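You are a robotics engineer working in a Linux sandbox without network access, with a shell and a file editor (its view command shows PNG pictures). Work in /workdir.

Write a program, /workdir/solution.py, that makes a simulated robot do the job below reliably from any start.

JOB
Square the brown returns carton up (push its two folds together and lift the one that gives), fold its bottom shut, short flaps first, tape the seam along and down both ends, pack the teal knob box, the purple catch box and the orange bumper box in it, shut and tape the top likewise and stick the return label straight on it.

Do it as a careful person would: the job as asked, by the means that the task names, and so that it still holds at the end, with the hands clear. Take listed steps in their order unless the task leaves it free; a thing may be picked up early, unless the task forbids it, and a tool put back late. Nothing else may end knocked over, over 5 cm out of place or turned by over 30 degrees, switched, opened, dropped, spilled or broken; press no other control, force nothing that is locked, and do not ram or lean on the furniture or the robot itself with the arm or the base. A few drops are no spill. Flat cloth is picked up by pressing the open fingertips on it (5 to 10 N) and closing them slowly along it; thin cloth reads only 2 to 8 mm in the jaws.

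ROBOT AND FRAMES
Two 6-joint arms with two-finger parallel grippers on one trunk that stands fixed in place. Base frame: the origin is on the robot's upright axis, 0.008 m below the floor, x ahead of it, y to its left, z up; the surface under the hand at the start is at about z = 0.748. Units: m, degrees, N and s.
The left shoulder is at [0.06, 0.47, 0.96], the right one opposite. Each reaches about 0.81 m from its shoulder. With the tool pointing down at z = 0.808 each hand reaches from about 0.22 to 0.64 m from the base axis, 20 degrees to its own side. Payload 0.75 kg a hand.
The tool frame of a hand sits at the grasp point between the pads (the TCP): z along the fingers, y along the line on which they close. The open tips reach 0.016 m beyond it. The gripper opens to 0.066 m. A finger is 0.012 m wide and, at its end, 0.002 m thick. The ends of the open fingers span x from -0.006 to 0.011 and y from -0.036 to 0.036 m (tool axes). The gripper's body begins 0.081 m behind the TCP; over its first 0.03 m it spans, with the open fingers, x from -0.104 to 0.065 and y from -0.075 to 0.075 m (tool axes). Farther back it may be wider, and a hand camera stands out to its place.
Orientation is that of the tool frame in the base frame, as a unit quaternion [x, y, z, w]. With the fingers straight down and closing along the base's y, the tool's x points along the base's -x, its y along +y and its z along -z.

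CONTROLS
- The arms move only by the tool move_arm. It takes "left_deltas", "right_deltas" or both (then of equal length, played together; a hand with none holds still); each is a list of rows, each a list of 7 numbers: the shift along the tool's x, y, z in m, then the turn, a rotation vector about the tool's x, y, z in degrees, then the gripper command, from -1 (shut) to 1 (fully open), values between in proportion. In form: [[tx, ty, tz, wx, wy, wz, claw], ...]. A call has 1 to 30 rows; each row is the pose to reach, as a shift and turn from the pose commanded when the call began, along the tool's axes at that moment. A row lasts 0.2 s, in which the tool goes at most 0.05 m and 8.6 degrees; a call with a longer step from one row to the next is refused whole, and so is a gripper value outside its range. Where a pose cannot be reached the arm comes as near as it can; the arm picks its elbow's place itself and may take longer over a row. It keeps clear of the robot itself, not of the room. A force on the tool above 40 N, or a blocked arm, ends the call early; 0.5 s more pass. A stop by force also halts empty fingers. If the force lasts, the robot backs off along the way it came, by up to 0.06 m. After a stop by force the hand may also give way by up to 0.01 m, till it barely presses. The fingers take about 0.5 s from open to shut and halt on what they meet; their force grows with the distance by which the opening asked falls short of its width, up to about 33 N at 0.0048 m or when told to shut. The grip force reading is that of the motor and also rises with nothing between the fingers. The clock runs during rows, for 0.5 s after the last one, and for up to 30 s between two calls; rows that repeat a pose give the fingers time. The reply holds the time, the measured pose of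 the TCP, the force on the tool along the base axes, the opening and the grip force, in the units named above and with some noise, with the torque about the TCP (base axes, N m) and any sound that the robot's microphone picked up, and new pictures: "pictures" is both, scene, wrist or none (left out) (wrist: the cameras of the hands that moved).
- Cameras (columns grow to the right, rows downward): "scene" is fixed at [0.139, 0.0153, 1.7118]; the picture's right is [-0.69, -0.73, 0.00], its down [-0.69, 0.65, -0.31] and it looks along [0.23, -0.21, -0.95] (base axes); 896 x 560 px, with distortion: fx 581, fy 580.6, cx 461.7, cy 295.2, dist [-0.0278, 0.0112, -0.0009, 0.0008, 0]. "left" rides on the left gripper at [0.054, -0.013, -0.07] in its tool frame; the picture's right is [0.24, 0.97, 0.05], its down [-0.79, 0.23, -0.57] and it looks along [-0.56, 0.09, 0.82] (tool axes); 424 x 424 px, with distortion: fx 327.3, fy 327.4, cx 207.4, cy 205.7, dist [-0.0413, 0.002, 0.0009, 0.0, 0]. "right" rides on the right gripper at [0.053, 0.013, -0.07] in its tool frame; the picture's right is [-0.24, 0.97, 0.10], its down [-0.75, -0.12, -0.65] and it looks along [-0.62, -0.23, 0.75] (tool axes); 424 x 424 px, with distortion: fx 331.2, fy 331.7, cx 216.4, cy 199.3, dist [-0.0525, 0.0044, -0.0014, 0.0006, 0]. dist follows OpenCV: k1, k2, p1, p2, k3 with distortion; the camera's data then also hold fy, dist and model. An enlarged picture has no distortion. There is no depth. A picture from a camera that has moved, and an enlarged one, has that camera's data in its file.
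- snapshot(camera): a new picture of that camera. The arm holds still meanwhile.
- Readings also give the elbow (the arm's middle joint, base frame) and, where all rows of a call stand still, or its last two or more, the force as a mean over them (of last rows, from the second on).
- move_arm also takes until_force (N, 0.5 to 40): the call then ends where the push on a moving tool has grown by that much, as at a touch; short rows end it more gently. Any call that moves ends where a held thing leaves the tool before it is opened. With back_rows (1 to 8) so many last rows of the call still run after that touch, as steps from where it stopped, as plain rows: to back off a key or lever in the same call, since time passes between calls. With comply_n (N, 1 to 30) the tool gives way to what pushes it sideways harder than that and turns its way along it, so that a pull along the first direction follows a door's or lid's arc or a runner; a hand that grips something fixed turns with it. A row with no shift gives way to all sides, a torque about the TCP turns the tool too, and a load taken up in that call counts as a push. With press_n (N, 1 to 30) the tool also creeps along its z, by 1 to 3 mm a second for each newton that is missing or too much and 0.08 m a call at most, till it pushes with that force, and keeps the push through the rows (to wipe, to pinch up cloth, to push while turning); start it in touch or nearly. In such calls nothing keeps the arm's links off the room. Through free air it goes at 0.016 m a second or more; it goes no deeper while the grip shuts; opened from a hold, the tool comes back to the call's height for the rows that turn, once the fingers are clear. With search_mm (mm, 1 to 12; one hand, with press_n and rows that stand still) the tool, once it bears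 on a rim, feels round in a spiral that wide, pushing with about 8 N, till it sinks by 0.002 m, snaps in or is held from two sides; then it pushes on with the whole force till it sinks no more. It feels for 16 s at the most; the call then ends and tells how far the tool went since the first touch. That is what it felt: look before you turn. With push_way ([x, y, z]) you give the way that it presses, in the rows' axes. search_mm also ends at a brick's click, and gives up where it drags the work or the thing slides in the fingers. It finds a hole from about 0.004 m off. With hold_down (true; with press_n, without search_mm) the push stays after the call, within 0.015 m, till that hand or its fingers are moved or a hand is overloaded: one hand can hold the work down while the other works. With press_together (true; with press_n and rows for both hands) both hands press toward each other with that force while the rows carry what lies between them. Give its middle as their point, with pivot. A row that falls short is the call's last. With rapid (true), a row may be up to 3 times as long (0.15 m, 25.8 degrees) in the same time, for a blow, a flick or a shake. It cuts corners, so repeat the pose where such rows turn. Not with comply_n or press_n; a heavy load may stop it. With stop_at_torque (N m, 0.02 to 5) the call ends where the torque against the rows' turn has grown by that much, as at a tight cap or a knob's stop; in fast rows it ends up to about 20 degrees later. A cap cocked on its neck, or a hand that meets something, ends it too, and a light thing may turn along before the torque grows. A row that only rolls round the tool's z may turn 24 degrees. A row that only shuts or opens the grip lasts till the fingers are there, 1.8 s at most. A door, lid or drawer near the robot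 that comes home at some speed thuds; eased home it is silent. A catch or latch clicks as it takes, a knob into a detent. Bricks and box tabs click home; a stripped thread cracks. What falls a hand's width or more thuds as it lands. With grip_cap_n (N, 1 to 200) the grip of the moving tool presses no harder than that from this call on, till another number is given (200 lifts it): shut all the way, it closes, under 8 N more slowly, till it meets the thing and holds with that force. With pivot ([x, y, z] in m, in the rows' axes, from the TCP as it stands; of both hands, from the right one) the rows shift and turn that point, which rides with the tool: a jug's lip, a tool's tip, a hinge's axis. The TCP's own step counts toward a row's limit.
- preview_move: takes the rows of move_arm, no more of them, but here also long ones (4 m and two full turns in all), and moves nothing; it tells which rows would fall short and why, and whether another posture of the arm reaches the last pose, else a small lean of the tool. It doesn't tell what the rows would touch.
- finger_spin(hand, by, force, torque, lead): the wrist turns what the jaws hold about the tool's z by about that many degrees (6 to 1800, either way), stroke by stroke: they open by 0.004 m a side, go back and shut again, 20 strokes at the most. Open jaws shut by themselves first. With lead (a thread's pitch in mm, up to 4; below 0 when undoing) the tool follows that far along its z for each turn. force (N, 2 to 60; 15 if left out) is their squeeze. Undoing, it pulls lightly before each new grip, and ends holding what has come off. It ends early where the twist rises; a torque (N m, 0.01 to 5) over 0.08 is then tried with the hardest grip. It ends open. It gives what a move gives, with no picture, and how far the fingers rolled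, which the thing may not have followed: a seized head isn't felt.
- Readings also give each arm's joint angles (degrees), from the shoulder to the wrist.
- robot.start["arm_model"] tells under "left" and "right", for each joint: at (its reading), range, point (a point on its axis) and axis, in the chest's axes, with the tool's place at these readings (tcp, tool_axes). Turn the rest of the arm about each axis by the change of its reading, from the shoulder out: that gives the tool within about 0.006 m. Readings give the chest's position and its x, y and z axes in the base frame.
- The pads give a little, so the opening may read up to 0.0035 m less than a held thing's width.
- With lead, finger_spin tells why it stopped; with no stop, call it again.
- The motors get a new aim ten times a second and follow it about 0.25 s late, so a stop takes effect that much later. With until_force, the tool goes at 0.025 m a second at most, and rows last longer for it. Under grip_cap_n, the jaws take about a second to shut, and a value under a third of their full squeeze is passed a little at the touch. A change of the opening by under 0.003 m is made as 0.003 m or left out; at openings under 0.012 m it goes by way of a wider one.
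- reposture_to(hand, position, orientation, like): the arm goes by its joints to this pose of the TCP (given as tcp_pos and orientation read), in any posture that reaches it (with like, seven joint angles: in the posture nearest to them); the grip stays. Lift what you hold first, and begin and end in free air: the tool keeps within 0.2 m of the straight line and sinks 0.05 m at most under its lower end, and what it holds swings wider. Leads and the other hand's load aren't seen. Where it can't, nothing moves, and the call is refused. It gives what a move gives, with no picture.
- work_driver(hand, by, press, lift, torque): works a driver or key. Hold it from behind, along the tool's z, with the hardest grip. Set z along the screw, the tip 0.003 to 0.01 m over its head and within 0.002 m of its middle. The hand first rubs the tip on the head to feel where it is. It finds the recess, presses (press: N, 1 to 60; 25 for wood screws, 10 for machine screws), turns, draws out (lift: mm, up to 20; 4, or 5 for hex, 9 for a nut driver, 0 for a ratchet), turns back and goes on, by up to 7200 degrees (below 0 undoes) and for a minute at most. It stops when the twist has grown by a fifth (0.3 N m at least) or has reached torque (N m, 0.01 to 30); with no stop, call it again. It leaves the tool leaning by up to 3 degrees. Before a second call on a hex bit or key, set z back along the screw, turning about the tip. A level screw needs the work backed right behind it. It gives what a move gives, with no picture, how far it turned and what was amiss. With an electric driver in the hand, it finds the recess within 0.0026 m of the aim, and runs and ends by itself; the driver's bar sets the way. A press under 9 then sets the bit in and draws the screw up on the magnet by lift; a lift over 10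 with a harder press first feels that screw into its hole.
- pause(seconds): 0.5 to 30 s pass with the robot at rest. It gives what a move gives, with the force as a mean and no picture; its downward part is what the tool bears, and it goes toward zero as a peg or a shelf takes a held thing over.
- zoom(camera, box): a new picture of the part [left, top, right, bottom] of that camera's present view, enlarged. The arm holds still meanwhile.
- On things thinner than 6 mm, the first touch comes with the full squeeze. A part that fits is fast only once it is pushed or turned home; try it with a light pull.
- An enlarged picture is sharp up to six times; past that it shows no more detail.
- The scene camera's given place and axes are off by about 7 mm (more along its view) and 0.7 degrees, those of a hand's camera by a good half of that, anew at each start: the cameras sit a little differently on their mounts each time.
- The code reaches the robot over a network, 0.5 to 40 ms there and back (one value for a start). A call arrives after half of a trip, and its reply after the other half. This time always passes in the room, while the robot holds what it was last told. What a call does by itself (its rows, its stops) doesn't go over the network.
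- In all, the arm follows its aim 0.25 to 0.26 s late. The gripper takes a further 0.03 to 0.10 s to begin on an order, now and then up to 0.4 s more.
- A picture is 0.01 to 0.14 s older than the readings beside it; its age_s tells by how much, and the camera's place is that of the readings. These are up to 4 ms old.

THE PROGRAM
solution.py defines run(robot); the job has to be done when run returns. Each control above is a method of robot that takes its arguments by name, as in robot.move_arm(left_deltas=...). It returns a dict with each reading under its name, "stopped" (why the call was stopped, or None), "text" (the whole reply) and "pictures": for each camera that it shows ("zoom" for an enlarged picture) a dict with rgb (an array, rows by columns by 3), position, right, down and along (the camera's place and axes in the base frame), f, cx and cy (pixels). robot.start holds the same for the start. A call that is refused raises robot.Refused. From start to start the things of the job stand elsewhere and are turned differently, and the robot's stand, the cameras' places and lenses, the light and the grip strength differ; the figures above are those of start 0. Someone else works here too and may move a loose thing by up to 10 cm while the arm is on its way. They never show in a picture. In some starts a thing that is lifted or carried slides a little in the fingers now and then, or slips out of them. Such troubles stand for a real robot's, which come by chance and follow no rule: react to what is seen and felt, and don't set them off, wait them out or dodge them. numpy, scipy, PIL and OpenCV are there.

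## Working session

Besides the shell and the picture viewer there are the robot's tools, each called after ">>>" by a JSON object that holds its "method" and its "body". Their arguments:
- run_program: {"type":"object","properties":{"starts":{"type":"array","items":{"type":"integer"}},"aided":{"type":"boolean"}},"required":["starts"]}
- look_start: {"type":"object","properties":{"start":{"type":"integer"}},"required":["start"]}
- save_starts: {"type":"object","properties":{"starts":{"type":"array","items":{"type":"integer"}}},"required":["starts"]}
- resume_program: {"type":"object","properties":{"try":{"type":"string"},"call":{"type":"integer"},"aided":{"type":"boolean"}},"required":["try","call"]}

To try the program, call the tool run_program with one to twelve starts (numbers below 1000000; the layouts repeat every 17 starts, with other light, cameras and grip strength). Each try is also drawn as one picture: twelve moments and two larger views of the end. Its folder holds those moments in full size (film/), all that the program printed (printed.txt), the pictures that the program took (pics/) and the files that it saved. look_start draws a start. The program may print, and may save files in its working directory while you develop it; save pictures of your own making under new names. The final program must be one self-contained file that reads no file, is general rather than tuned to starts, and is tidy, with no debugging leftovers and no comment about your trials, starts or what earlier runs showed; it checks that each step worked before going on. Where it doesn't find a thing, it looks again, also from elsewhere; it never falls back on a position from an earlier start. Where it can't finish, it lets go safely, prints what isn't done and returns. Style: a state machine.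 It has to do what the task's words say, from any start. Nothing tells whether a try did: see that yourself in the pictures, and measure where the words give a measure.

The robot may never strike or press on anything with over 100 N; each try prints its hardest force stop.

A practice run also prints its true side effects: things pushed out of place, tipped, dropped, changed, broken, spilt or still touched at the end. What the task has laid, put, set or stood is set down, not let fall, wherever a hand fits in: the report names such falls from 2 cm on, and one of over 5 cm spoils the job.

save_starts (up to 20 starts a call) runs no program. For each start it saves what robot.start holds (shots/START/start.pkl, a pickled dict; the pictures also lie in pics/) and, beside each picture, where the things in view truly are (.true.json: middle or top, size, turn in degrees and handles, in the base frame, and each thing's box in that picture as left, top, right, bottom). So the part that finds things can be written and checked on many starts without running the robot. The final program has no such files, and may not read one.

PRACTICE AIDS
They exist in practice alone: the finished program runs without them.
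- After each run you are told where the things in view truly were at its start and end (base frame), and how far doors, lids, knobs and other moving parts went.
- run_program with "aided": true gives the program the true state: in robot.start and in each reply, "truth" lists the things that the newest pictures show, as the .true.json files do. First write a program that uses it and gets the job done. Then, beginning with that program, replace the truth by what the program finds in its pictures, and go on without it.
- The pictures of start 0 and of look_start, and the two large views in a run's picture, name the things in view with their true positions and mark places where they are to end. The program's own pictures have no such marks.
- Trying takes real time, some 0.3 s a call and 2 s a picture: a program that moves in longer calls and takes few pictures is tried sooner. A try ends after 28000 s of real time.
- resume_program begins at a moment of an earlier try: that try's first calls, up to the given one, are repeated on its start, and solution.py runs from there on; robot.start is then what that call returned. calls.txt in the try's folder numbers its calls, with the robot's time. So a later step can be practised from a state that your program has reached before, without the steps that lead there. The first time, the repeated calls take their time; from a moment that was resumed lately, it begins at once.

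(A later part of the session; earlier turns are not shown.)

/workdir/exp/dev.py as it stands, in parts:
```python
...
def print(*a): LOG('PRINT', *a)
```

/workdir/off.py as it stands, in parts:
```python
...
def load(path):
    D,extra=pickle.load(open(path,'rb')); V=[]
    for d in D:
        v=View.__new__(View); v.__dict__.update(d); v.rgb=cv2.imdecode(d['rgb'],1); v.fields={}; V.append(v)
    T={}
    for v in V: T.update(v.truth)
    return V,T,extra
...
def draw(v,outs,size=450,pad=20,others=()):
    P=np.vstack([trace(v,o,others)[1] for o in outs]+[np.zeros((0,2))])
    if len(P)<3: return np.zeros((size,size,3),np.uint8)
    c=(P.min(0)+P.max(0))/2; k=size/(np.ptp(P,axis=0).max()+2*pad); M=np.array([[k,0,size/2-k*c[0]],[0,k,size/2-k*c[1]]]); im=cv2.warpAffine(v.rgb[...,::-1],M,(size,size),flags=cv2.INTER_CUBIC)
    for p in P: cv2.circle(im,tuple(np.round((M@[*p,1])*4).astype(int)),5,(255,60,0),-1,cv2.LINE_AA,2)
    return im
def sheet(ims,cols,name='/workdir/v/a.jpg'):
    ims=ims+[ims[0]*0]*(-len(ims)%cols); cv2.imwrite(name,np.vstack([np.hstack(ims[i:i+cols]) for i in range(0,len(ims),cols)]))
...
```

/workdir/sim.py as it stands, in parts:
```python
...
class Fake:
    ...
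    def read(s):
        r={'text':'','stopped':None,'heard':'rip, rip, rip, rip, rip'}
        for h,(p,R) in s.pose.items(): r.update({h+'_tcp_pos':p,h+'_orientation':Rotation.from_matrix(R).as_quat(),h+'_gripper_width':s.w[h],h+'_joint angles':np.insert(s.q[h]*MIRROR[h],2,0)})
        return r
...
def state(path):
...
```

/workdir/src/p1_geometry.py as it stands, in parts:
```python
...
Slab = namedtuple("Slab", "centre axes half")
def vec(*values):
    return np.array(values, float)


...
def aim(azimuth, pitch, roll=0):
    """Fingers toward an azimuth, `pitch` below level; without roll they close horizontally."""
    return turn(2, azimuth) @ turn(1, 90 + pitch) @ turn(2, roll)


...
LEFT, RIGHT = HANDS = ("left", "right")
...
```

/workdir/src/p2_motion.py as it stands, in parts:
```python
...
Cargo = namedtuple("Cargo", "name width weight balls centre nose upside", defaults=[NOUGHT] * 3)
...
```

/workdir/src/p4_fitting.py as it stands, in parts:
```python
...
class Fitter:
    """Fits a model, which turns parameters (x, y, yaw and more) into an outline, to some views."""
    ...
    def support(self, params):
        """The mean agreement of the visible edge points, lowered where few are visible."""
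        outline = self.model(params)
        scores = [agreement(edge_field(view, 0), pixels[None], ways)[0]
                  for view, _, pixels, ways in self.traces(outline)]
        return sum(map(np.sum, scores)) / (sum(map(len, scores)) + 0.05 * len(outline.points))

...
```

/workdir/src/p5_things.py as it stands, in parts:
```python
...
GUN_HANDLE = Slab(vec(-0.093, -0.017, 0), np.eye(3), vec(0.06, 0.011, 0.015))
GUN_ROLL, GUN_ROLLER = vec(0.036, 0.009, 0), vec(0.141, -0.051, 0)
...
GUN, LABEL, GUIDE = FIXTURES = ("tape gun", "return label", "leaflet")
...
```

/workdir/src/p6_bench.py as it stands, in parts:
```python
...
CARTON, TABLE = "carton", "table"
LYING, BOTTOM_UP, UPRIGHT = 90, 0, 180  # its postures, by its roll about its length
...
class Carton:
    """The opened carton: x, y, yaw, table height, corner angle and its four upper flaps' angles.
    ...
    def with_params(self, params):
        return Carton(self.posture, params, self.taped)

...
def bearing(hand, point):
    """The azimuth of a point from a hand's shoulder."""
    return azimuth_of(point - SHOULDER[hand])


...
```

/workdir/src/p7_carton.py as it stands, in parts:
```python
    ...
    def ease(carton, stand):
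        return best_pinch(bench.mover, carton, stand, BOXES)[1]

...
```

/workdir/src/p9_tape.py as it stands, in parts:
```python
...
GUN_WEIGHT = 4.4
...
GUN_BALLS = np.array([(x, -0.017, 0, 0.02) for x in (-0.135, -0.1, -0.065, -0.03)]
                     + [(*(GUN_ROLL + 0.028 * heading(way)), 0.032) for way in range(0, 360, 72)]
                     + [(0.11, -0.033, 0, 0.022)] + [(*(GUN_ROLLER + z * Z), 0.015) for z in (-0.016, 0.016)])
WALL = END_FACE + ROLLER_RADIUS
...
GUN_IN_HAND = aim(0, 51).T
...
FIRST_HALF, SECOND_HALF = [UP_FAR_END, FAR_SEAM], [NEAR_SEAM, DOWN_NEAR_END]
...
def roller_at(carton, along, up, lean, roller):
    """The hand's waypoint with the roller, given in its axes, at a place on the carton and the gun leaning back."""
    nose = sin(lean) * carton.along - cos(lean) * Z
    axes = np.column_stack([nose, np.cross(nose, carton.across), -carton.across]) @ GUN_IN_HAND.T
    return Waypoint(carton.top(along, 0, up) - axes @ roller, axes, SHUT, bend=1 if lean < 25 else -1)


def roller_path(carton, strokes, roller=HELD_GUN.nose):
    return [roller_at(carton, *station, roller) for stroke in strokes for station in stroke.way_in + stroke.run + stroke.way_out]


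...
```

```bash
cd /workdir && sed -n 40,70p sim.py; cat > /tmp/c.py <<'E'
exec(open('sim.py').read())
job=state('runs/089_start215/state_560.pkl'); m=job.mover; c0=job.carton; a=m.arms[RIGHT]
for piv,dz in ((51,-.014),(58,-.024)):
    GUN_HANG=vec(-.047,-.017,dz); GUN_IN_HAND=aim(0,piv).T
    HELD_GUN=Cargo(GUN, 2 * GUN_HANDLE.half[1], GUN_WEIGHT, np.c_[(GUN_BALLS[:, :3] - GUN_HANG) @ GUN_IN_HAND.T, GUN_BALLS[:, 3]],-GUN_IN_HAND @ GUN_HANG, GUN_IN_HAND @ (GUN_ROLLER - GUN_HANG), GUN_IN_HAND[:, 2]); a.cargo=HELD_GUN
    for post in (BOTTOM_UP,UPRIGHT):
      for xy in ((.345,-.165),(.33,-.2),(.39,-.17),(.44,-.14),(.46,-.17)):
        o=[]
        for dy in (-8,0,8):
          c=Carton(post,np.r_[xy,bearing(RIGHT,vec(*xy,0))-80+dy,.735,c0.params[4:]])
          o+=[[round(m.ease(RIGHT,roller_path(c,h,HELD_GUN.nose),(CARTON,GUN,*BOXES,'unknown',GUIDE,LABEL)),1) for h in (FIRST_HALF,SECOND_HALF)]]
        c=Carton(post,np.r_[xy,bearing(RIGHT,vec(*xy,0))-80,.735,c0.params[4:]])
        mx=[max([L for L in range(50,92,2) if m.ease(RIGHT,[roller_at(c,-WALL,z,L,HELD_GUN.nose)],(CARTON,GUN,*BOXES))>.5],default=0) for z in (-.005,-.048)]
        print(piv,post,xy,np.array(o).tolist(),mx)
E
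python3 - < /tmp/c.py
```

```text
    q=m.arms[h].postures(path); C,r=m.arms[h].balls(q,max(w.claw for w in path))
    G={n:min(((distance_to(s,C)-r).min(),np.unravel_index((distance_to(s,C)-r).argmin(),C.shape[:2])) for s in S) for n,S in m.obstacles.items() if n not in ignore}; n=min(G,key=G.get)
    M=np.minimum(q-JOINT_LOW,JOINT_HIGH-q); i,j=np.unravel_index(M.argmin(),M.shape)
    return f"{h[0]}: q3 {q[:,2].min():.0f} q{j+1}={q[i,j]:.0f}@{i} {n[:5]} {G[n][0]*1000:.0f}@{G[n][1][0]}b{G[n][1][1]}"+(' WIND' if abs(np.diff(q,axis=0)).max(initial=0)>120 else '')
Mover.closing_in=lambda m:0
def plot(b,extra=(),title=''):
    im=np.full((330,600,3),255,np.uint8); px=lambda p:np.c_[(0.45-np.array(p)[...,1])*500,(0.8-np.array(p)[...,0])*500].astype(np.int32)
    def poly(s,c):
        P=s.centre+np.array(list(itertools.product((-1,1),repeat=3)))*s.half@s.axes.T; cv2.polylines(im,[cv2.convexHull(px(P))],True,c,1,cv2.LINE_AA)
    for n,S in b.mover.obstacles.items():
        for s in S: poly(s,{TEAL:(160,160,0),PURPLE:(200,0,160),ORANGE:(0,130,255),'unknown':(200,200,200),GUN:(0,0,200)}.get(n,(0,0,0)))
    for s in extra: poly(s,(0,180,0))
    cv2.polylines(im,[px(b.own_area[:,0])],True,(255,120,120),1); cv2.polylines(im,[px([(b.edge,-1),(b.edge,1)])],False,(0,80,120),1); cv2.putText(im,title,(5,20),0,0.6,(0,0,0)); return im
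def state(path):
    import io
    class U(pickle.Unpickler):
        def persistent_load(s,k):
            if k[0]=='robot': return None
            if k[0]=='g': return globals()[k[1]]
            if k[0]=='img': return np.zeros(k[1],np.uint8)
            t=things_of_the_job()[k[1]]; t.params=k[2]; return t
    return U(open(path,'rb')).load()[2]
def looks_bare(*a): return False
def sighted_label(b,up,droop):
    x,y,z=label_hold(b.things[CARTON],up).place; return vec(x,y,b.things[CARTON].yaw,z,droop)
def sight_gun(b): pass
51 0 (0.345, -0.165) [[0.0, 1.0], [1.0, 1.0], [1.0, 1.0]] [90, 84]
51 0 (0.33, -0.2) [[0.1, 1.0], [1.0, 1.0], [1.0, 1.0]] [90, 84]
51 0 (0.39, -0.17) [[-0.1, 1.0], [1.0, 1.0], [1.0, 1.0]] [90, 84]
51 0 (0.44, -0.14) [[-0.2, 1.0], [1.0, 1.0], [1.0, 1.0]] [90, 84]
51 0 (0.46, -0.17) [[-0.2, 1.0], [1.0, 1.0], [1.0, 1.0]] [90, 84]
51 180 (0.345, -0.165) [[-0.0, 0.2], [0.9, -0.3], [1.0, -0.5]] [78, 54]
51 180 (0.33, -0.2) [[0.2, -0.2], [1.0, -0.5], [1.0, -1.3]] [78, 54]
51 180 (0.39, -0.17) [[-0.2, 1.0], [0.9, 1.0], [1.0, 1.0]] [78, 68]
51 180 (0.44, -0.14) [[-0.3, 1.0], [0.9, 1.0], [1.0, 0.9]] [78, 68]
51 180 (0.46, -0.17) [[-0.3, 1.0], [0.9, 1.0], [1.0, 0.9]] [78, 68]
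58 0 (0.345, -0.165) [[0.5, 1.0], [1.0, 1.0], [1.0, 0.9]] [90, 84]
58 0 (0.33, -0.2) [[0.6, 1.0], [1.0, 1.0], [1.0, 1.0]] [90, 84]
58 0 (0.39, -0.17) [[0.3, 1.0], [1.0, 1.0], [1.0, 0.9]] [90, 84]
58 0 (0.44, -0.14) [[0.1, 1.0], [1.0, 1.0], [1.0, 0.8]] [90, 84]
58 0 (0.46, -0.17) [[0.2, 1.0], [1.0, 1.0], [1.0, 0.8]] [90, 84]
58 180 (0.345, -0.165) [[0.7, 0.2], [0.8, -0.3], [1.0, -0.5]] [76, 54]
58 180 (0.33, -0.2) [[0.7, -0.2], [0.8, -0.5], [1.0, -1.3]] [76, 54]
58 180 (0.39, -0.17) [[0.7, 1.0], [0.8, 1.0], [0.9, 0.9]] [76, 66]
58 180 (0.44, -0.14) [[0.3, 1.0], [0.8, 1.0], [0.9, 0.8]] [76, 66]
58 180 (0.46, -0.17) [[0.3, 1.0], [0.8, 1.0], [0.9, 0.8]] [76, 66]
```

```bash
cd /workdir && cat src/p4_fitting.py; cat > /tmp/d.py <<'E'
from off import *
V,T,e=load('runs/089_start215/look_213_carton.pkl'); O=[Slab(*s) for s in e['others']]
ims=[]
for p in (e['thing'],np.r_[.358,-.153,-38,.743,92,95,94,91,96]):
    c=Carton(e['posture'],p); f=Fitter(lambda q:c.with_params(q).outline,V,O); print(p,f.support(p),[Fitter(lambda q:c.with_params(q).outline,[v],O).support(p) for v in V])
    ims+=[draw(v,[c.outline],480,others=O) for v in V]
sheet(ims,2)
E
python3 - < /tmp/d.py
```

```text
# ---------------------------------------------------------------- fitting outlines to pictures

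# Points along a thing's edges, the edges' directions there, and the slabs that may hide them.
Outline = namedtuple("Outline", "points tangents slabs")


@functools.cache
def cube_edges(counts):
    rows = [(np.roll(((2 * i + 1) / count - 1, a, b), axis), np.roll(X, axis))
            for axis, count in enumerate(counts) for i in range(count) for a in (-1, 1) for b in (-1, 1)]
    return tuple(map(np.array, zip(*rows)))


def slab_outline(slab, counts):
    """A slab's edges, with `counts` points on each one that runs along its three axes."""
    points, tangents = cube_edges(counts)
    return Outline(slab.centre + points * slab.half @ slab.axes.T, tangents @ slab.axes.T, [slab])


def line_outline(start, end, count):
    points = start + np.outer((np.arange(count) + 0.5) / count, end - start)
    return Outline(points, np.tile(unit(end - start), (count, 1)), [])


def sheet_outline(slab, counts):
    """The four edges of a thin slab's upper face."""
    corners = [slab.centre + slab.axes @ (slab.half * (a, b, 1)) for a, b in ((1, 1), (-1, 1), (-1, -1), (1, -1))]
    return assemble([line_outline(corners[i - 1], corners[i], counts[1 - i % 2]) for i in range(4)] + [solid(slab)])


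def solid(slab):
    return Outline(np.zeros((0, 3)), np.zeros((0, 3)), [slab])


def ring_outline(centre, radius, count):
    spokes = turn(2, np.arange(count) * 360 / count)
    return Outline(centre + radius * spokes[..., 0], spokes[..., 1], [])


def placed(slab, origin, axes):
    return Slab(origin + axes @ slab.centre, axes @ slab.axes, slab.half)


def assemble(parts, origin=np.zeros(3), axes=np.eye(3)):
    """Joins outlines that are given in a thing's own frame and sets them in the base frame."""
    points, tangents, slabs = zip(*parts)
    return Outline(origin + np.vstack(points) @ axes.T, np.vstack(tangents) @ axes.T,
                   [placed(slab, origin, axes) for slab in itertools.chain(*slabs)])


def edge_field(view, blur):
    """For each pixel, how clearly an edge runs through it, as a vector at twice its angle."""
    blur = round(blur)
    if blur and blur not in view.fields:
        view.fields[blur] = cv2.GaussianBlur(edge_field(view, 0), None, blur)
    elif blur not in view.fields:
        tone = cv2.GaussianBlur(np.log(view.rgb.astype(np.float32) + 25), None, 0.8)
        tone = tone @ np.float32([(0.33, 1.1, -0.8), (0.34, 0, 1.6), (0.33, -1.1, -0.8)])
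        tone[..., 1:] = cv2.GaussianBlur(tone[..., 1:], None, 0.8)
        dx, dy = (cv2.Sobel(tone, -1, *order, scale=1 / 8) for order in ((1, 0), (0, 1)))
        xx, yy, xy = (cv2.GaussianBlur(v.sum(2), None, 0.5) for v in (dx * dx, dy * dy, dx * dy))
        around = cv2.dilate(xx + yy, np.ones((5, 5))) + 4 * np.quantile(xx + yy, 0.4) + 2e-4
        view.fields[0] = np.dstack([yy - xx, -2 * xy]) / around[..., None].astype(np.float32)
    return view.fields[blur]


def trace(view, outline, others):
    """The part of an outline that a view shows: which points, their pixels and their directions there."""
    end_on = abs((unit(outline.points - view.place) * outline.tangents).sum(1)) > 0.95
    seen = view.sees(outline.points, [*outline.slabs, *others]) & ~end_on
    pixels = view.project(outline.points[seen])
    return seen, pixels, unit(view.project(outline.points[seen] + 0.001 * outline.tangents[seen]) - pixels + 1e-9)


def agreement(field, pixels, ways):
    """How well the edges at pixels (tries by points) run along the points' directions."""
    values = cv2.remap(field, pixels.astype(np.float32), None, cv2.INTER_LINEAR)
    return values[..., 0] * (ways[:, 0] ** 2 - ways[:, 1] ** 2) + values[..., 1] * 2 * ways[:, 0] * ways[:, 1]


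def pixels_per_metre(view, outline):
    return view.focal[0] / np.linalg.norm(outline.points.mean(0) - view.place)


class Fitter:
    """Fits a model, which turns parameters (x, y, yaw and more) into an outline, to some views."""

    def __init__(self, model, views, others=()):
        self.model, self.views, self.others = model, views, others

    def traces(self, outline):
        traces = [(view, *trace(view, outline, self.others)) for view in self.views]
        return [t for t in traces if t[1].sum() > 3]

    def support(self, params):
        """The mean agreement of the visible edge points, lowered where few are visible."""
        outline = self.model(params)
        scores = [agreement(edge_field(view, 0), pixels[None], ways)[0]
                  for view, _, pixels, ways in self.traces(outline)]
        return sum(map(np.sum, scores)) / (sum(map(len, scores)) + 0.05 * len(outline.points))

    def search(self, variants, shifts=np.zeros((1, 3)), blur=0.003, count=1):
        """The best few among variants of the parameters, each tried at all the level shifts."""
        scores = np.zeros((len(variants), len(shifts)))
        for score, params in zip(scores, variants):
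            outline = self.model(params)
            for view, seen, _, ways in self.traces(outline):
                scale = pixels_per_metre(view, outline)
                thin = slice(None, None, 1 + len(ways) * len(shifts) // 100000)
                pixels = view.project(outline.points[seen][thin] + shifts[:, None])
                score += agreement(edge_field(view, blur * scale), pixels, ways[thin]).mean(1) * len(ways) * scale ** 0.5
        best = []
        for flat in np.argsort(-scores, axis=None)[:3000]:
            variant, shift = divmod(flat, len(shifts))
            params = np.r_[variants[variant][:2] + shifts[shift, :2], variants[variant][2:]]
            if all(np.linalg.norm((params - other)[:3] / (0.015, 0.015, 10)) > 1 for other in best):
                best.append(params)
                if len(best) == count:
                    break
        return best

    def refine(self, params, leeway, reaches=(0.004, 0.003, 0.002, 0.0015, 0.001, 0.001)):
        """Draws the outline onto the nearest edges; `leeway` is how far each parameter may be off."""
        free = np.diag(leeway)[leeway > 0]
        change = np.zeros(len(free))
        for reach in reaches:
            outline = self.model(params + change @ free)
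            nudged = np.array([self.model(params + change @ free + 0.01 * step).points for step in free])
            stiffness, pull = np.eye(len(free)), -change
            for view, seen, pixels, ways in self.traces(outline):
                normals = ways[:, ::-1] * (-1, 1)
                width = max(reach * pixels_per_metre(view, outline), 1.2)
                offsets = np.linspace(-2.5, 2.5, 31)[:, None]
                profile = agreement(edge_field(view, 0), pixels + width * offsets[..., None] * normals, ways)
                weights = np.maximum(profile, 0) ** 3 * np.exp(-offsets ** 2 / 2)
                total = weights.sum(0) + 1e-6
                clarity = weights.max(0) / (weights.max(0) + 0.05) / 3
                rates = ((view.project(nudged[:, seen]) - pixels) * normals).sum(2) / (0.01 * width)
                stiffness += rates * clarity @ rates.T
                pull = pull + rates * clarity @ (1.4 * (weights * offsets).sum(0) / total)
            change += np.linalg.solve(stiffness, pull)
        return params + change @ free

    def locate(self, guesses, leeway, radius, turns=(0,), step=0.004, count=1):
        """The best fit within a radius of some guesses, tried at the given changes of yaw."""
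        span = math.ceil(radius / step) * step
        shifts = level_grid((-span, -span), (span + 1e-6,) * 2, 0, step).reshape(-1, 3)
        variants = [guess + by * np.eye(len(guess))[2] for guess in guesses for by in turns]
        return max((self.refine(start, leeway) for start in self.search(variants, shifts, 0.4 * step, count)),
                   key=self.support)


[  0.348  -0.158 -31.779   0.743  90.184  94.502  90.     89.782  90.   ] 0.09986868892422623 [np.float64(0.11511560977542465), np.float64(0.03159749135595265)]
[  0.358  -0.153 -38.      0.743  92.     95.     94.     91.     96.   ] 0.2489946698589403 [np.float64(0.2294035701037728), np.float64(0.1266093121305561)]
```

View /workdir/v/a.jpg

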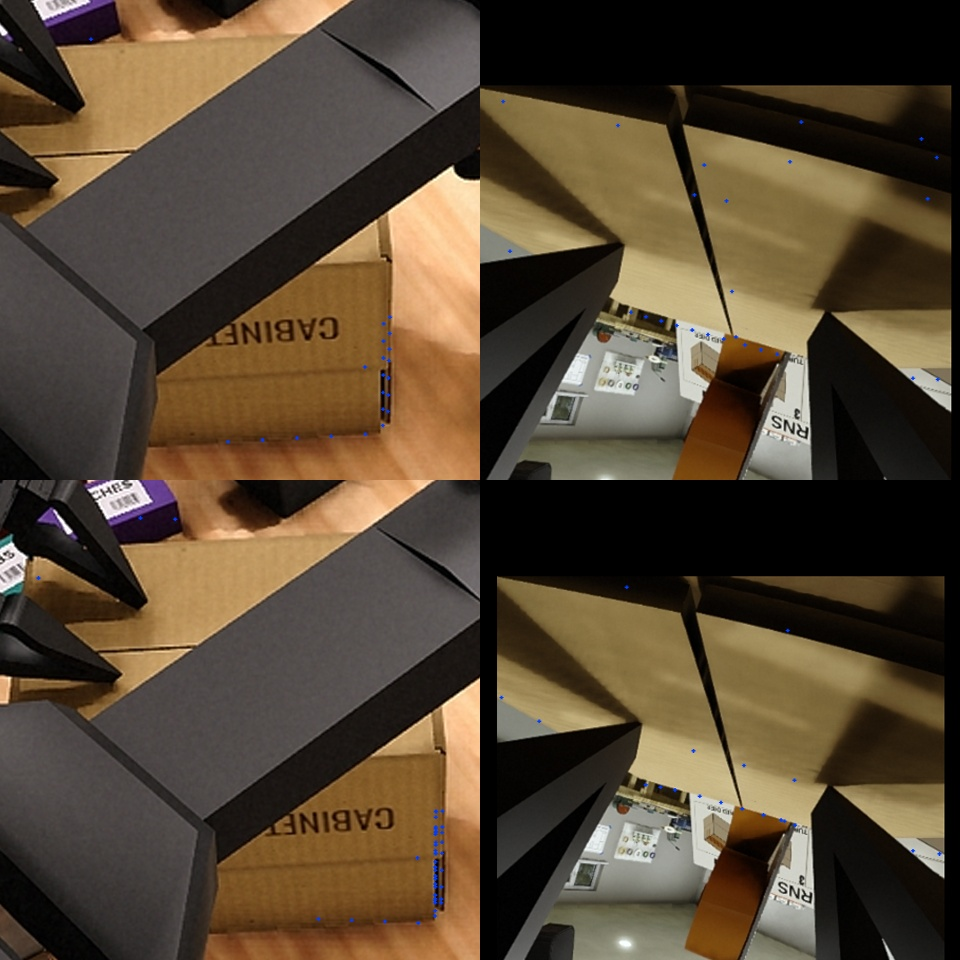

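```bash
cd /workdir && sed -n 1,110p src/p3_cameras.py; python3 ed.py arm_balls behind_balls; grep -n "HAND_BALLS\|_BALLS =" -A3 src/p1_geometry.py | head -20
```

```text
# ---------------------------------------------------------------- cameras

PLAN_LOW, PLAN_HIGH = vec(0.12, -0.8), vec(0.85, 0.45)  # corners of the area that is searched


class View:
    """A picture with its camera's pose, and the balls of the arms that may hide things in it."""

    def __init__(self, picture, hand=None, read_joints=None, claws=None):
        self.rgb = np.ascontiguousarray(picture["rgb"], np.uint8)
        self.focal = vec(picture["f"], picture.get("fy", picture["f"]))
        self.middle = vec(picture["cx"], picture["cy"])
        self.distortion = vec(*picture.get("dist", [0] * 5))
        left, _, right = np.linalg.svd(np.column_stack([picture[k] for k in ("right", "down", "along")]))
        self.stated = self.place, self.axes = vec(*picture["position"]), left @ right
        self.hand, self.read_joints, self.claws = hand, read_joints, claws
        self.balls = np.zeros((0, 3)), np.zeros(0)
        self.fields = {}

    def corrected(self, mount, offset=None):
        """The camera's true pose, given the errors of its mount and of its arm's joints."""
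        place, axes = self.stated
        if self.hand is None:
            return place + mount[:3], to_matrix(mount[3:]) @ axes
        q = self.read_joints[self.hand]
        tips, hand_axes = forward(self.hand, np.array([q, q + offset]))
        return (tips[1] + hand_axes[1] @ ((place - tips[0]) @ hand_axes[0] + mount[:3]),
                hand_axes[1] @ to_matrix(mount[3:]) @ hand_axes[0].T @ axes)

    def project(self, points):
        local = (points - self.place) @ self.axes
        xy = np.clip(local[..., :2] / np.maximum(local[..., 2:], 1e-3), -1.3, 1.3)
        square = (xy ** 2).sum(-1, keepdims=True)
        k1, k2, p1, p2, _ = self.distortion
        skew = vec(p2, p1)
        bent = xy * (1 + k1 * square + k2 * square ** 2 + 2 * (xy @ skew)[..., None]) + square * skew
        return bent * self.focal + self.middle

    def sees(self, points, slabs=()):
        """Which points lie in the picture and behind neither the robot nor one of the slabs."""
        pixels = self.project(points)
        seen = ((pixels > 3) & (pixels < vec(*self.rgb.shape[1::-1]) - 4)).all(-1)
        seen &= ~behind_balls(self.place, points, self.balls[0], 1.15 * self.balls[1])
        return seen & ~behind_slabs(self.place, points, [SHOULDER_PLATE, *slabs])


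def sample(image, pixels):
    """Values of an image at a two-dimensional array of pixel positions."""
    return cv2.remap(image, pixels.astype(np.float32), None, cv2.INTER_LINEAR,
                     borderMode=cv2.BORDER_REPLICATE)


def behind_balls(eye, points, centres, radii):
    rays, centres = points - eye, centres - eye
    lengths = np.linalg.norm(rays, axis=-1, keepdims=True)
    along = rays / lengths @ centres.T
    nearest = np.clip(along, 0, lengths)
    squares = (centres ** 2).sum(1)
    return ((squares - 2 * along * nearest + nearest ** 2 < radii ** 2) & (squares > 1.5 * radii ** 2)).any(-1)


def behind_slabs(eye, points, slabs):
    rays = unit(eye - points)
    hidden = np.zeros(points.shape[:-1], bool)
    for slab in slabs:
        start, way = (points - slab.centre) @ slab.axes, rays @ slab.axes + 1e-12
        ends = (np.multiply.outer((-1, 1), np.ones_like(way)) * (slab.half - 1e-4) - start) / way
        hidden |= ends.max(0).min(-1) > np.maximum(ends.min(0).max(-1), 0)
    return hidden


def level_grid(low, high, height, step):
    """Points of a level rectangle: x grows down the rows and y along the columns."""
    x, y = np.meshgrid(np.arange(low[0], high[0], step), np.arange(low[1], high[1], step), indexing="ij")
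    return np.dstack([x, y, np.full_like(x, height)])


def plan_view(views, height):
    """The table from far above, blended from the views; what lies at `height` comes out sharp."""
    step, far = 0.006, 100.0
    grid = level_grid(PLAN_LOW, PLAN_HIGH, height, step)
    total, weights = 0, 1e-3
    for view in views:
        rays = view.place - grid
        detail = view.focal[0] * rays[..., 2] / (rays ** 2).sum(2)
        inside = cv2.blur(cv2.erode(view.sees(grid).astype(np.float32), np.ones((7, 7))), (7, 7))
        pixels, weight = (cv2.resize(coarse, None, fx=4, fy=4) for coarse in (view.project(grid), inside * detail))
        total, weights = total + sample(view.rgb, pixels) * weight[..., None], weights + weight[..., None]
    return View(dict(rgb=total / weights, f=4 * far / step, cx=1.5, cy=1.5, position=(*PLAN_LOW, height + far),
                     right=Y, down=X, along=-Z))


def track_features(views):
    """Features seen in three views or more: for each sighting its track, its view and its ray."""
    low, step, height = vec(0.15, -0.75, 0), 0.001, 0.76
    grid = level_grid(low, (0.95, 0.6), height, step)
    sift, matcher = cv2.SIFT_create(2500, contrastThreshold=0.008), cv2.BFMatcher()
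    found = []
    for view in views:
        flat = sample(cv2.cvtColor(view.rgb, cv2.COLOR_RGB2GRAY), view.project(grid))
        mask = cv2.resize(view.sees(grid[4::8, 4::8]).astype(np.uint8), flat.shape[::-1])
        keys, looks = sift.detectAndCompute(flat, cv2.erode(mask, np.ones((9, 9))))
        spots = np.array([(k.pt[1] * step, k.pt[0] * step, height) for k in keys]).reshape(-1, 3) + low
        local = (spots - view.place) @ view.axes
        found.append((spots, local / local[:, 2:], looks, vec(*(k.angle for k in keys))))
    first = np.cumsum([0] + [len(f[0]) for f in found])
    links = [np.zeros((0, 2), int)]
    for i, j in itertools.combinations(range(len(views)), 2):
        (spots_i, rays_i, looks_i, turns_i), (spots_j, rays_j, looks_j, turns_j) = found[i], found[j]
        if min(len(spots_i), len(spots_j)) < 12 or views[i].hand is views[j].hand is None:
def arm_balls(hand, q, claw, cargo=NO_BALLS):
    """Centres and radii of balls that cover an arm and what it holds."""
    elbow, wrist, _, axes = chain(hand, q)
    elbow, wrist = elbow[..., None, :], wrist[..., None, :]
    local = np.vstack([hand_balls(claw), cargo])
    share = np.linspace(0, 0.85, 6)[:, None]
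    centres = [wrist + (local[:, :3] + HAND_LENGTH * Z) @ np.swapaxes(axes, -1, -2),
               elbow + share * (wrist - elbow), elbow + share * (SHOULDER[hand] - elbow)]
    return np.concatenate(centres, -2), np.r_[local[:, 3], [0.042] * 6, [0.06] * 6]

def behind_balls(eye, points, centres, radii):
    rays, centres = points - eye, centres - eye
    lengths = np.linalg.norm(rays, axis=-1, keepdims=True)
    along = rays / lengths @ centres.T
    nearest = np.clip(along, 0, lengths)
    squares = (centres ** 2).sum(1)
    return ((squares - 2 * along * nearest + nearest ** 2 < radii ** 2) & (squares > 1.5 * radii ** 2)).any(-1)

126:FINGER_BALLS = np.array([(0.002, 0.002, -0.007, 0.007), (0, 0.007, -0.024, 0.012),
127-                         (0, 0.012, -0.046, 0.018), (0, 0.012, -0.072, 0.026)])
128:BODY_BALLS = np.array([(0, y, -0.106, 0.026) for y in (-0.053, -0.02, 0.02, 0.053)]
129-                      + [(0, 0, z, 0.038) for z in (-0.145, -0.18, -0.216)]
130-                      + [(0.05, 0, -0.098, 0.022), (-0.05, 0, -0.145, 0.028),
131-                         (-0.098, 0, -0.138, 0.035)])
132:NO_BALLS = np.zeros((0, 4))
133-
134-
135-def chain(hand, q):
```

```bash
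cd /workdir && sed -n 108,150p src/p1_geometry.py; W=150 ./F 209 425 531 | grep -v "^[0-9]* T \|hover" | cut -c1-170 | head -60
```

```text
# ---------------------------------------------------------------- arm model

LEFT, RIGHT = HANDS = ("left", "right")
SHOULDER = {LEFT: vec(0.06, 0.47, 0.96), RIGHT: vec(0.06, -0.47, 0.96)}
MIRROR = {LEFT: vec(-1, 1, 1, -1, 1, -1), RIGHT: np.ones(6)}
UPPER_ARM = vec(0.05955, 0, 0.3)
FOREARM = 0.3
HAND_LENGTH = 0.2157
TIPS_PAST_TCP = 0.016
PAD_MIDDLE = vec(0.003, 0, 0)
CAMERA_PLACE = vec(0.054, 0, -0.086)
JOINT_LOW = vec(-170, -100, 42, -174, -102, -174)
JOINT_HIGH = vec(170, 68, 172, 174, 123, 174)
JOINT_STIFFNESS = vec(70, 265, 227, 78, 37, 10.4)  # N m per radian
SHOULDER_PLATE = Slab(vec(-0.12, 0, 0.73), np.eye(3), vec(0.3, 0.62, 0.105))

# Balls (x, y, z, radius) that cover the hand, in its axes and from its fingertips.
FINGER_BALLS = np.array([(0.002, 0.002, -0.007, 0.007), (0, 0.007, -0.024, 0.012),
                         (0, 0.012, -0.046, 0.018), (0, 0.012, -0.072, 0.026)])
BODY_BALLS = np.array([(0, y, -0.106, 0.026) for y in (-0.053, -0.02, 0.02, 0.053)]
                      + [(0, 0, z, 0.038) for z in (-0.145, -0.18, -0.216)]
                      + [(0.05, 0, -0.098, 0.022), (-0.05, 0, -0.145, 0.028),
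                         (-0.098, 0, -0.138, 0.035)])
NO_BALLS = np.zeros((0, 4))


def chain(hand, q):
    """Elbow, wrist, forearm axes and hand axes for joint angles (or a stack of them)."""
    base = turn(2, q[..., 0])
    elbow = SHOULDER[hand] + base @ turn(1, q[..., 1]) @ UPPER_ARM
    forearm = base @ turn(1, q[..., 1] + q[..., 2] - 90)
    axes = forearm @ turn(0, q[..., 3]) @ turn(1, q[..., 4]) @ turn(0, q[..., 5]) @ turn(1, 90)
    return elbow, elbow + FOREARM * forearm[..., 0], forearm, axes


def forward(hand, q):
    _, wrist, _, axes = chain(hand, q)
    return wrist + HAND_LENGTH * axes[..., 2], axes


def inverse(hand, place, axes):
    """Joint angles for a pose; out of reach, those of the stretched arm."""
427 carton (.342 -.164 -41 .739 92 4 4 23 5) .281 | BB=90 FB=90 LT=22 LW=89 RB=91 [.391 -.109 .787] y-42
432 == PACK
436 find orange bumper box (.699 .370 88 .739 1.071) .264 | [.375 -.001 .751] 59
440 find orange bumper box (.372 .002 60 .739 1.071) .552 | [.375 -.001 .751] 59
444 find orange bumper box (.373 .002 60 .739 1.071) .378 | [.375 -.001 .751] 59
448 find orange bumper box (.372 .002 59 .739 1.071) .573 | [.375 -.001 .751] 59
448 FAIL pick_box<pack_box<pack ("the orange bumper box has come to lie out of the right hand's reach")
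449 == RECOVER
459 carton (.342 -.164 -42 .739 92 1.104 4 19 .923) .314 | BB=90 LT=20 LW=89 RB=90 [.39 -.109 .787] y-42
459 == SET_IN_PLACE
463 carton (.341 -.165 -41 .739 91 .139 5 19 5) .295 | BB=90 FB=90 LT=20 LW=89 RB=90 [.39 -.109 .787] y-42
474 carton (.356 -.181 -38 .739 92 .465 5 19 -.033) .308 | BB=90 LT=20 LW=89 RB=90 [.4 -.123 .787] y-37
474 == SET_IN_PLACE
474 == PACK
474 shift orange bumper box (.015 .015 30 0 0) .999 ['left']
478 find orange bumper box (.372 .002 60 .739 1.071) .473 | [.375 -.001 .751] 59
490 find orange bumper box (.386 .018 90 .739 1.071) .419 | [.387 .014 .751] 88
494 find orange bumper box (.385 .018 89 .739 1.071) .598 | [.387 .014 .751] 88
501 carton (.356 -.181 -38 .739 92 .033 6 19 3) .314 | BB=90 FB=90 LB=90 LT=20 LW=89 RB=90 [.4 -.123 .787] y-37
504 carton (.356 -.180 -37 .739 92 4 5 21 4) .33 | BB=90 FB=90 LT=20 LW=89 RB=90 [.4 -.123 .787] y-37
509 == FOLD_SHORT
513 carton (.355 -.182 -37 .739 92 -.250 7 21 5) .374 | BB=90 FB=90 LT=20 LW=89 RB=90 [.4 -.123 .787] y-37
526 carton (.356 -.180 -38 .739 92 52 5 20 -.086) .33 | BB=90 LT=20 LW=89 RB=90 RT=50 [.4 -.123 .787] y-37
526 == SET_IN_PLACE
526 == CREASE_SHORT
530 carton (.356 -.180 -37 .739 92 52 5 21 3) .342 | BB=90 FB=90 LT=20 LW=89 RB=90 RT=50 [.4 -.123 .787] y-37
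531 FAIL go<crease_flap<crease_short ('the move was stopped: stopped in row 19 (right hand): the force on the tool passed its limit at 40 N (th
```

```bash
cd /workdir && W=170 ./F 209 372 432 | cut -c1-190; python3 - <<'E'
import json
for l in open('runs/089_start209/readings.txt'):
    r=json.loads(l)
    if 395<=r[0]<=432 and (r[1],r[4])!=globals().get('last'): print(r[0],[round(x,3) for x in r[1]],[round(x) for x in r[2]],'|',[round(x,3) for x in r[4]],[round(x) for x in r[5]],r[6]); last=(r[1],r[4])
E
```

```text
379 carton (.363 -.181 -37 .739 91 1.588 4 2 -1.104) .278 | BB=90 LT=5 LW=89 [.407 -.123 .787] y-37
379 == SET_IN_PLACE
379 == PACK
383 find teal knob box (.312 -.405 117 .739 1.059) .615 | [.31 -.407 .754] -63
389 carton (.363 -.180 -38 .739 93 1.344 5 3 3) .284 | BB=90 FB=90 LB=92 LT=5 RB=91 [.407 -.123 .787] y-37
392 carton (.364 -.181 -37 .739 92 5 4 3 4) .294 | BB=90 FB=90 LB=92 LT=5 LW=89 [.407 -.123 .787] y-37
395 T [1,-3,1] [4,3,6] | BB=90 FB=90 LB=92 LT=22 LW=89 RB=91 [.391 -.11 .787] y-42
397 == PACK
397 shift purple catch box (-.015 -.015 0 0 0) .66 ['left']
401 find purple catch box (.465 .032 58 .739 1.063) .572 | [.469 .028 .753] 57
407 T [-2,-3,-1] [-2,0,0] | FB=90 LB=91 LT=22 LW=89 RB=91 [.391 -.109 .787] y-42
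413 find purple catch box (.451 -.016 149 .739 1.063) .503 | [.453 .013 .753] 57
417 find purple catch box (.450 .017 58 .739 1.063) .64 | [.453 .013 .753] 57
424 carton (.342 -.164 -42 .739 93 .749 4 24 3) .265 | FB=90 LB=91 LT=22 LW=89 RB=91 [.391 -.109 .787] y-42
427 carton (.342 -.164 -41 .739 92 4 4 23 5) .281 | BB=90 FB=90 LT=22 LW=89 RB=91 [.391 -.109 .787] y-42
430 T [0,-1,0] [11,9,24] | BB=90 FB=90 LB=91 LW=89 RB=91 [.391 -.109 .787] y-42
432 == PACK

396 [0.311, 0.13, 1.09] [-6, 6, -4] | [0.359, -0.143, 0.788] [-2, -2, 0] 0.0653
397 [0.311, 0.13, 1.09] [-5, 8, -5] | [0.358, -0.145, 0.985] [1, 1, -6] 0.0653
398 [0.311, 0.13, 1.09] [-5, 6, -5] | [0.268, -0.472, 1.041] [5, 0, 3] 0.0653
399 [0.464, 0.022, 0.828] [-11, 11, 2] | [0.268, -0.472, 1.041] [6, 0, 2] 0.0653
402 [0.462, 0.024, 0.77] [3, -2, 4] | [0.268, -0.472, 1.041] [6, 0, 2] 0.0653
403 [0.462, 0.025, 0.768] [-8, 7, 5] | [0.268, -0.472, 1.041] [6, 0, 2] 0.0653
404 [0.464, 0.024, 0.819] [4, -3, -8] | [0.268, -0.472, 1.041] [6, 0, 3] 0.0653
405 [0.45, 0.006, 0.823] [9, -8, -5] | [0.268, -0.472, 1.041] [6, 1, 4] 0.0653
406 [0.447, 0.008, 0.769] [0, 0, 2] | [0.268, -0.472, 1.041] [6, 1, 2] 0.0653
408 [0.447, 0.007, 0.769] [4, -4, 2] | [0.268, -0.472, 1.041] [5, 1, 3] 0.0653
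409 [0.447, 0.007, 0.821] [-1, 0, -6] | [0.268, -0.472, 1.041] [5, 1, 3] 0.0653
410 [0.283, 0.474, 1.042] [6, 0, 4] | [0.268, -0.472, 1.041] [6, 1, 3] 0.0653
411 [0.283, 0.474, 1.042] [6, -1, 3] | [0.466, 0.028, 0.84] [-11, -11, 1] 0.0653
414 [0.314, 0.309, 0.998] [-3, 3, -1] | [0.438, -0.192, 0.996] [11, 7, 1] 0.0653
418 [0.314, 0.309, 0.998] [-5, 2, -1] | [0.465, 0.027, 0.803] [-3, -3, 3] 0.0653
419 [0.314, 0.309, 0.998] [-5, 2, -1] | [0.466, 0.028, 0.782] [2, 2, 4] 0.0653
420 [0.314, 0.309, 0.998] [-5, 2, -1] | [0.464, 0.027, 0.779] [-8, -10, 4] 0.0528
421 [0.314, 0.309, 0.998] [-4, 2, 0] | [0.465, 0.027, 0.832] [10, 13, -8] 0.0528
422 [0.311, 0.134, 1.089] [-5, 7, -6] | [0.465, 0.027, 0.832] [11, 13, -6] 0.0528
425 [0.312, 0.133, 1.09] [-5, 7, -6] | [0.386, -0.169, 0.981] [9, 6, -1] 0.0528
428 [0.312, 0.133, 1.09] [-6, 7, -7] | [0.386, -0.166, 0.937] [0, 1, 3] 0.0528
429 [0.311, 0.133, 1.09] [-6, 8, -6] | [0.395, -0.161, 0.803] [-5, -5, 20] 0.0534
431 [0.311, 0.133, 1.09] [-5, 7, -6] | [0.393, -0.164, 0.795] [0, -2, 11] 0.064
432 [0.311, 0.133, 1.09] [-6, 7, -5] | [0.387, -0.171, 0.983] [1, 0, -6] 0.0634
```

```bash
cd /workdir && python3 - <<'E'
import json
for l in open('runs/089_start209/readings.txt'):
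    r=json.loads(l)
    if 380<=r[0]<=396: print(r[0],[round(x,3) for x in r[4]],[round(x) for x in r[5]],r[6])
from off import *
ims=[]
for n in (392,424,427,459):
    V,T,e=load(f'runs/089_start209/look_{n}_carton.pkl'); print(n,[(k,t['centre'],t['yaw'],t['tilt'],t['size']) for k,t in T.items() if 'box' in k and 'orange' not in k])
    ims.append(cv2.resize(V[0].rgb[...,::-1][100:-100,100:-100],(450,450)))
sheet(ims,2)
E
grep -n "TEAL\|PURPLE" src/p5_things.py
```

```text
380 [0.241, -0.283, 1.118] [1, 0, -5] 0.0659
381 [0.309, -0.397, 0.837] [-1, 0, 2] 0.0659
384 [0.308, -0.395, 0.777] [2, 0, 4] 0.0659
385 [0.307, -0.395, 0.777] [2, -1, 4] 0.0554
386 [0.306, -0.397, 0.825] [0, 0, -10] 0.0554
387 [0.306, -0.397, 0.825] [-1, 1, -9] 0.0554
390 [0.358, -0.144, 0.982] [-6, -6, -5] 0.0554
393 [0.357, -0.143, 0.937] [0, 1, 2] 0.0554
394 [0.36, -0.142, 0.788] [2, 2, 2] 0.0554
396 [0.359, -0.143, 0.788] [-2, -2, 0] 0.0653
392 [('teal knob box', [0.349, -0.151, 0.962], -129.0, 1, [0.097, 0.056, 0.039]), ('purple catch box', [0.469, 0.028, 0.753], 57.0, 0, [0.108, 0.054, 0.037])]
424 [('teal knob box', [0.351, -0.152, 0.758], -128.0, 0, [0.097, 0.056, 0.039]), ('purple catch box', [0.454, 0.013, 0.806], 57.0, 1, [0.108, 0.054, 0.037])]
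427 [('teal knob box', [0.351, -0.152, 0.758], -128.0, 0, [0.097, 0.056, 0.039]), ('purple catch box', [0.373, -0.18, 0.957], 46.0, 1, [0.108, 0.054, 0.037])]
158:TEAL, PURPLE, ORANGE = BOXES = ("teal knob box", "purple catch box", "orange bumper box")
167:        Thing(TEAL, scaled_box(vec(0.09, 0.052, 0.036)), 0.036, range(0, 180, 5), (178, 24)),
168:        Thing(PURPLE, scaled_box(vec(0.1, 0.05, 0.034)), 0.034, range(0, 180, 5), (278, 36)),Traceback (most recent call last):
  File "<stdin>", line 8, in <module>
  File "/workdir/off.py", line 6, in load
    D,extra=pickle.load(open(path,'rb')); V=[]
                        ~~~~^^^^^^^^^^^
FileNotFoundError: [Errno 2] No such file or directory: 'runs/089_start209/look_459_carton.pkl'
```

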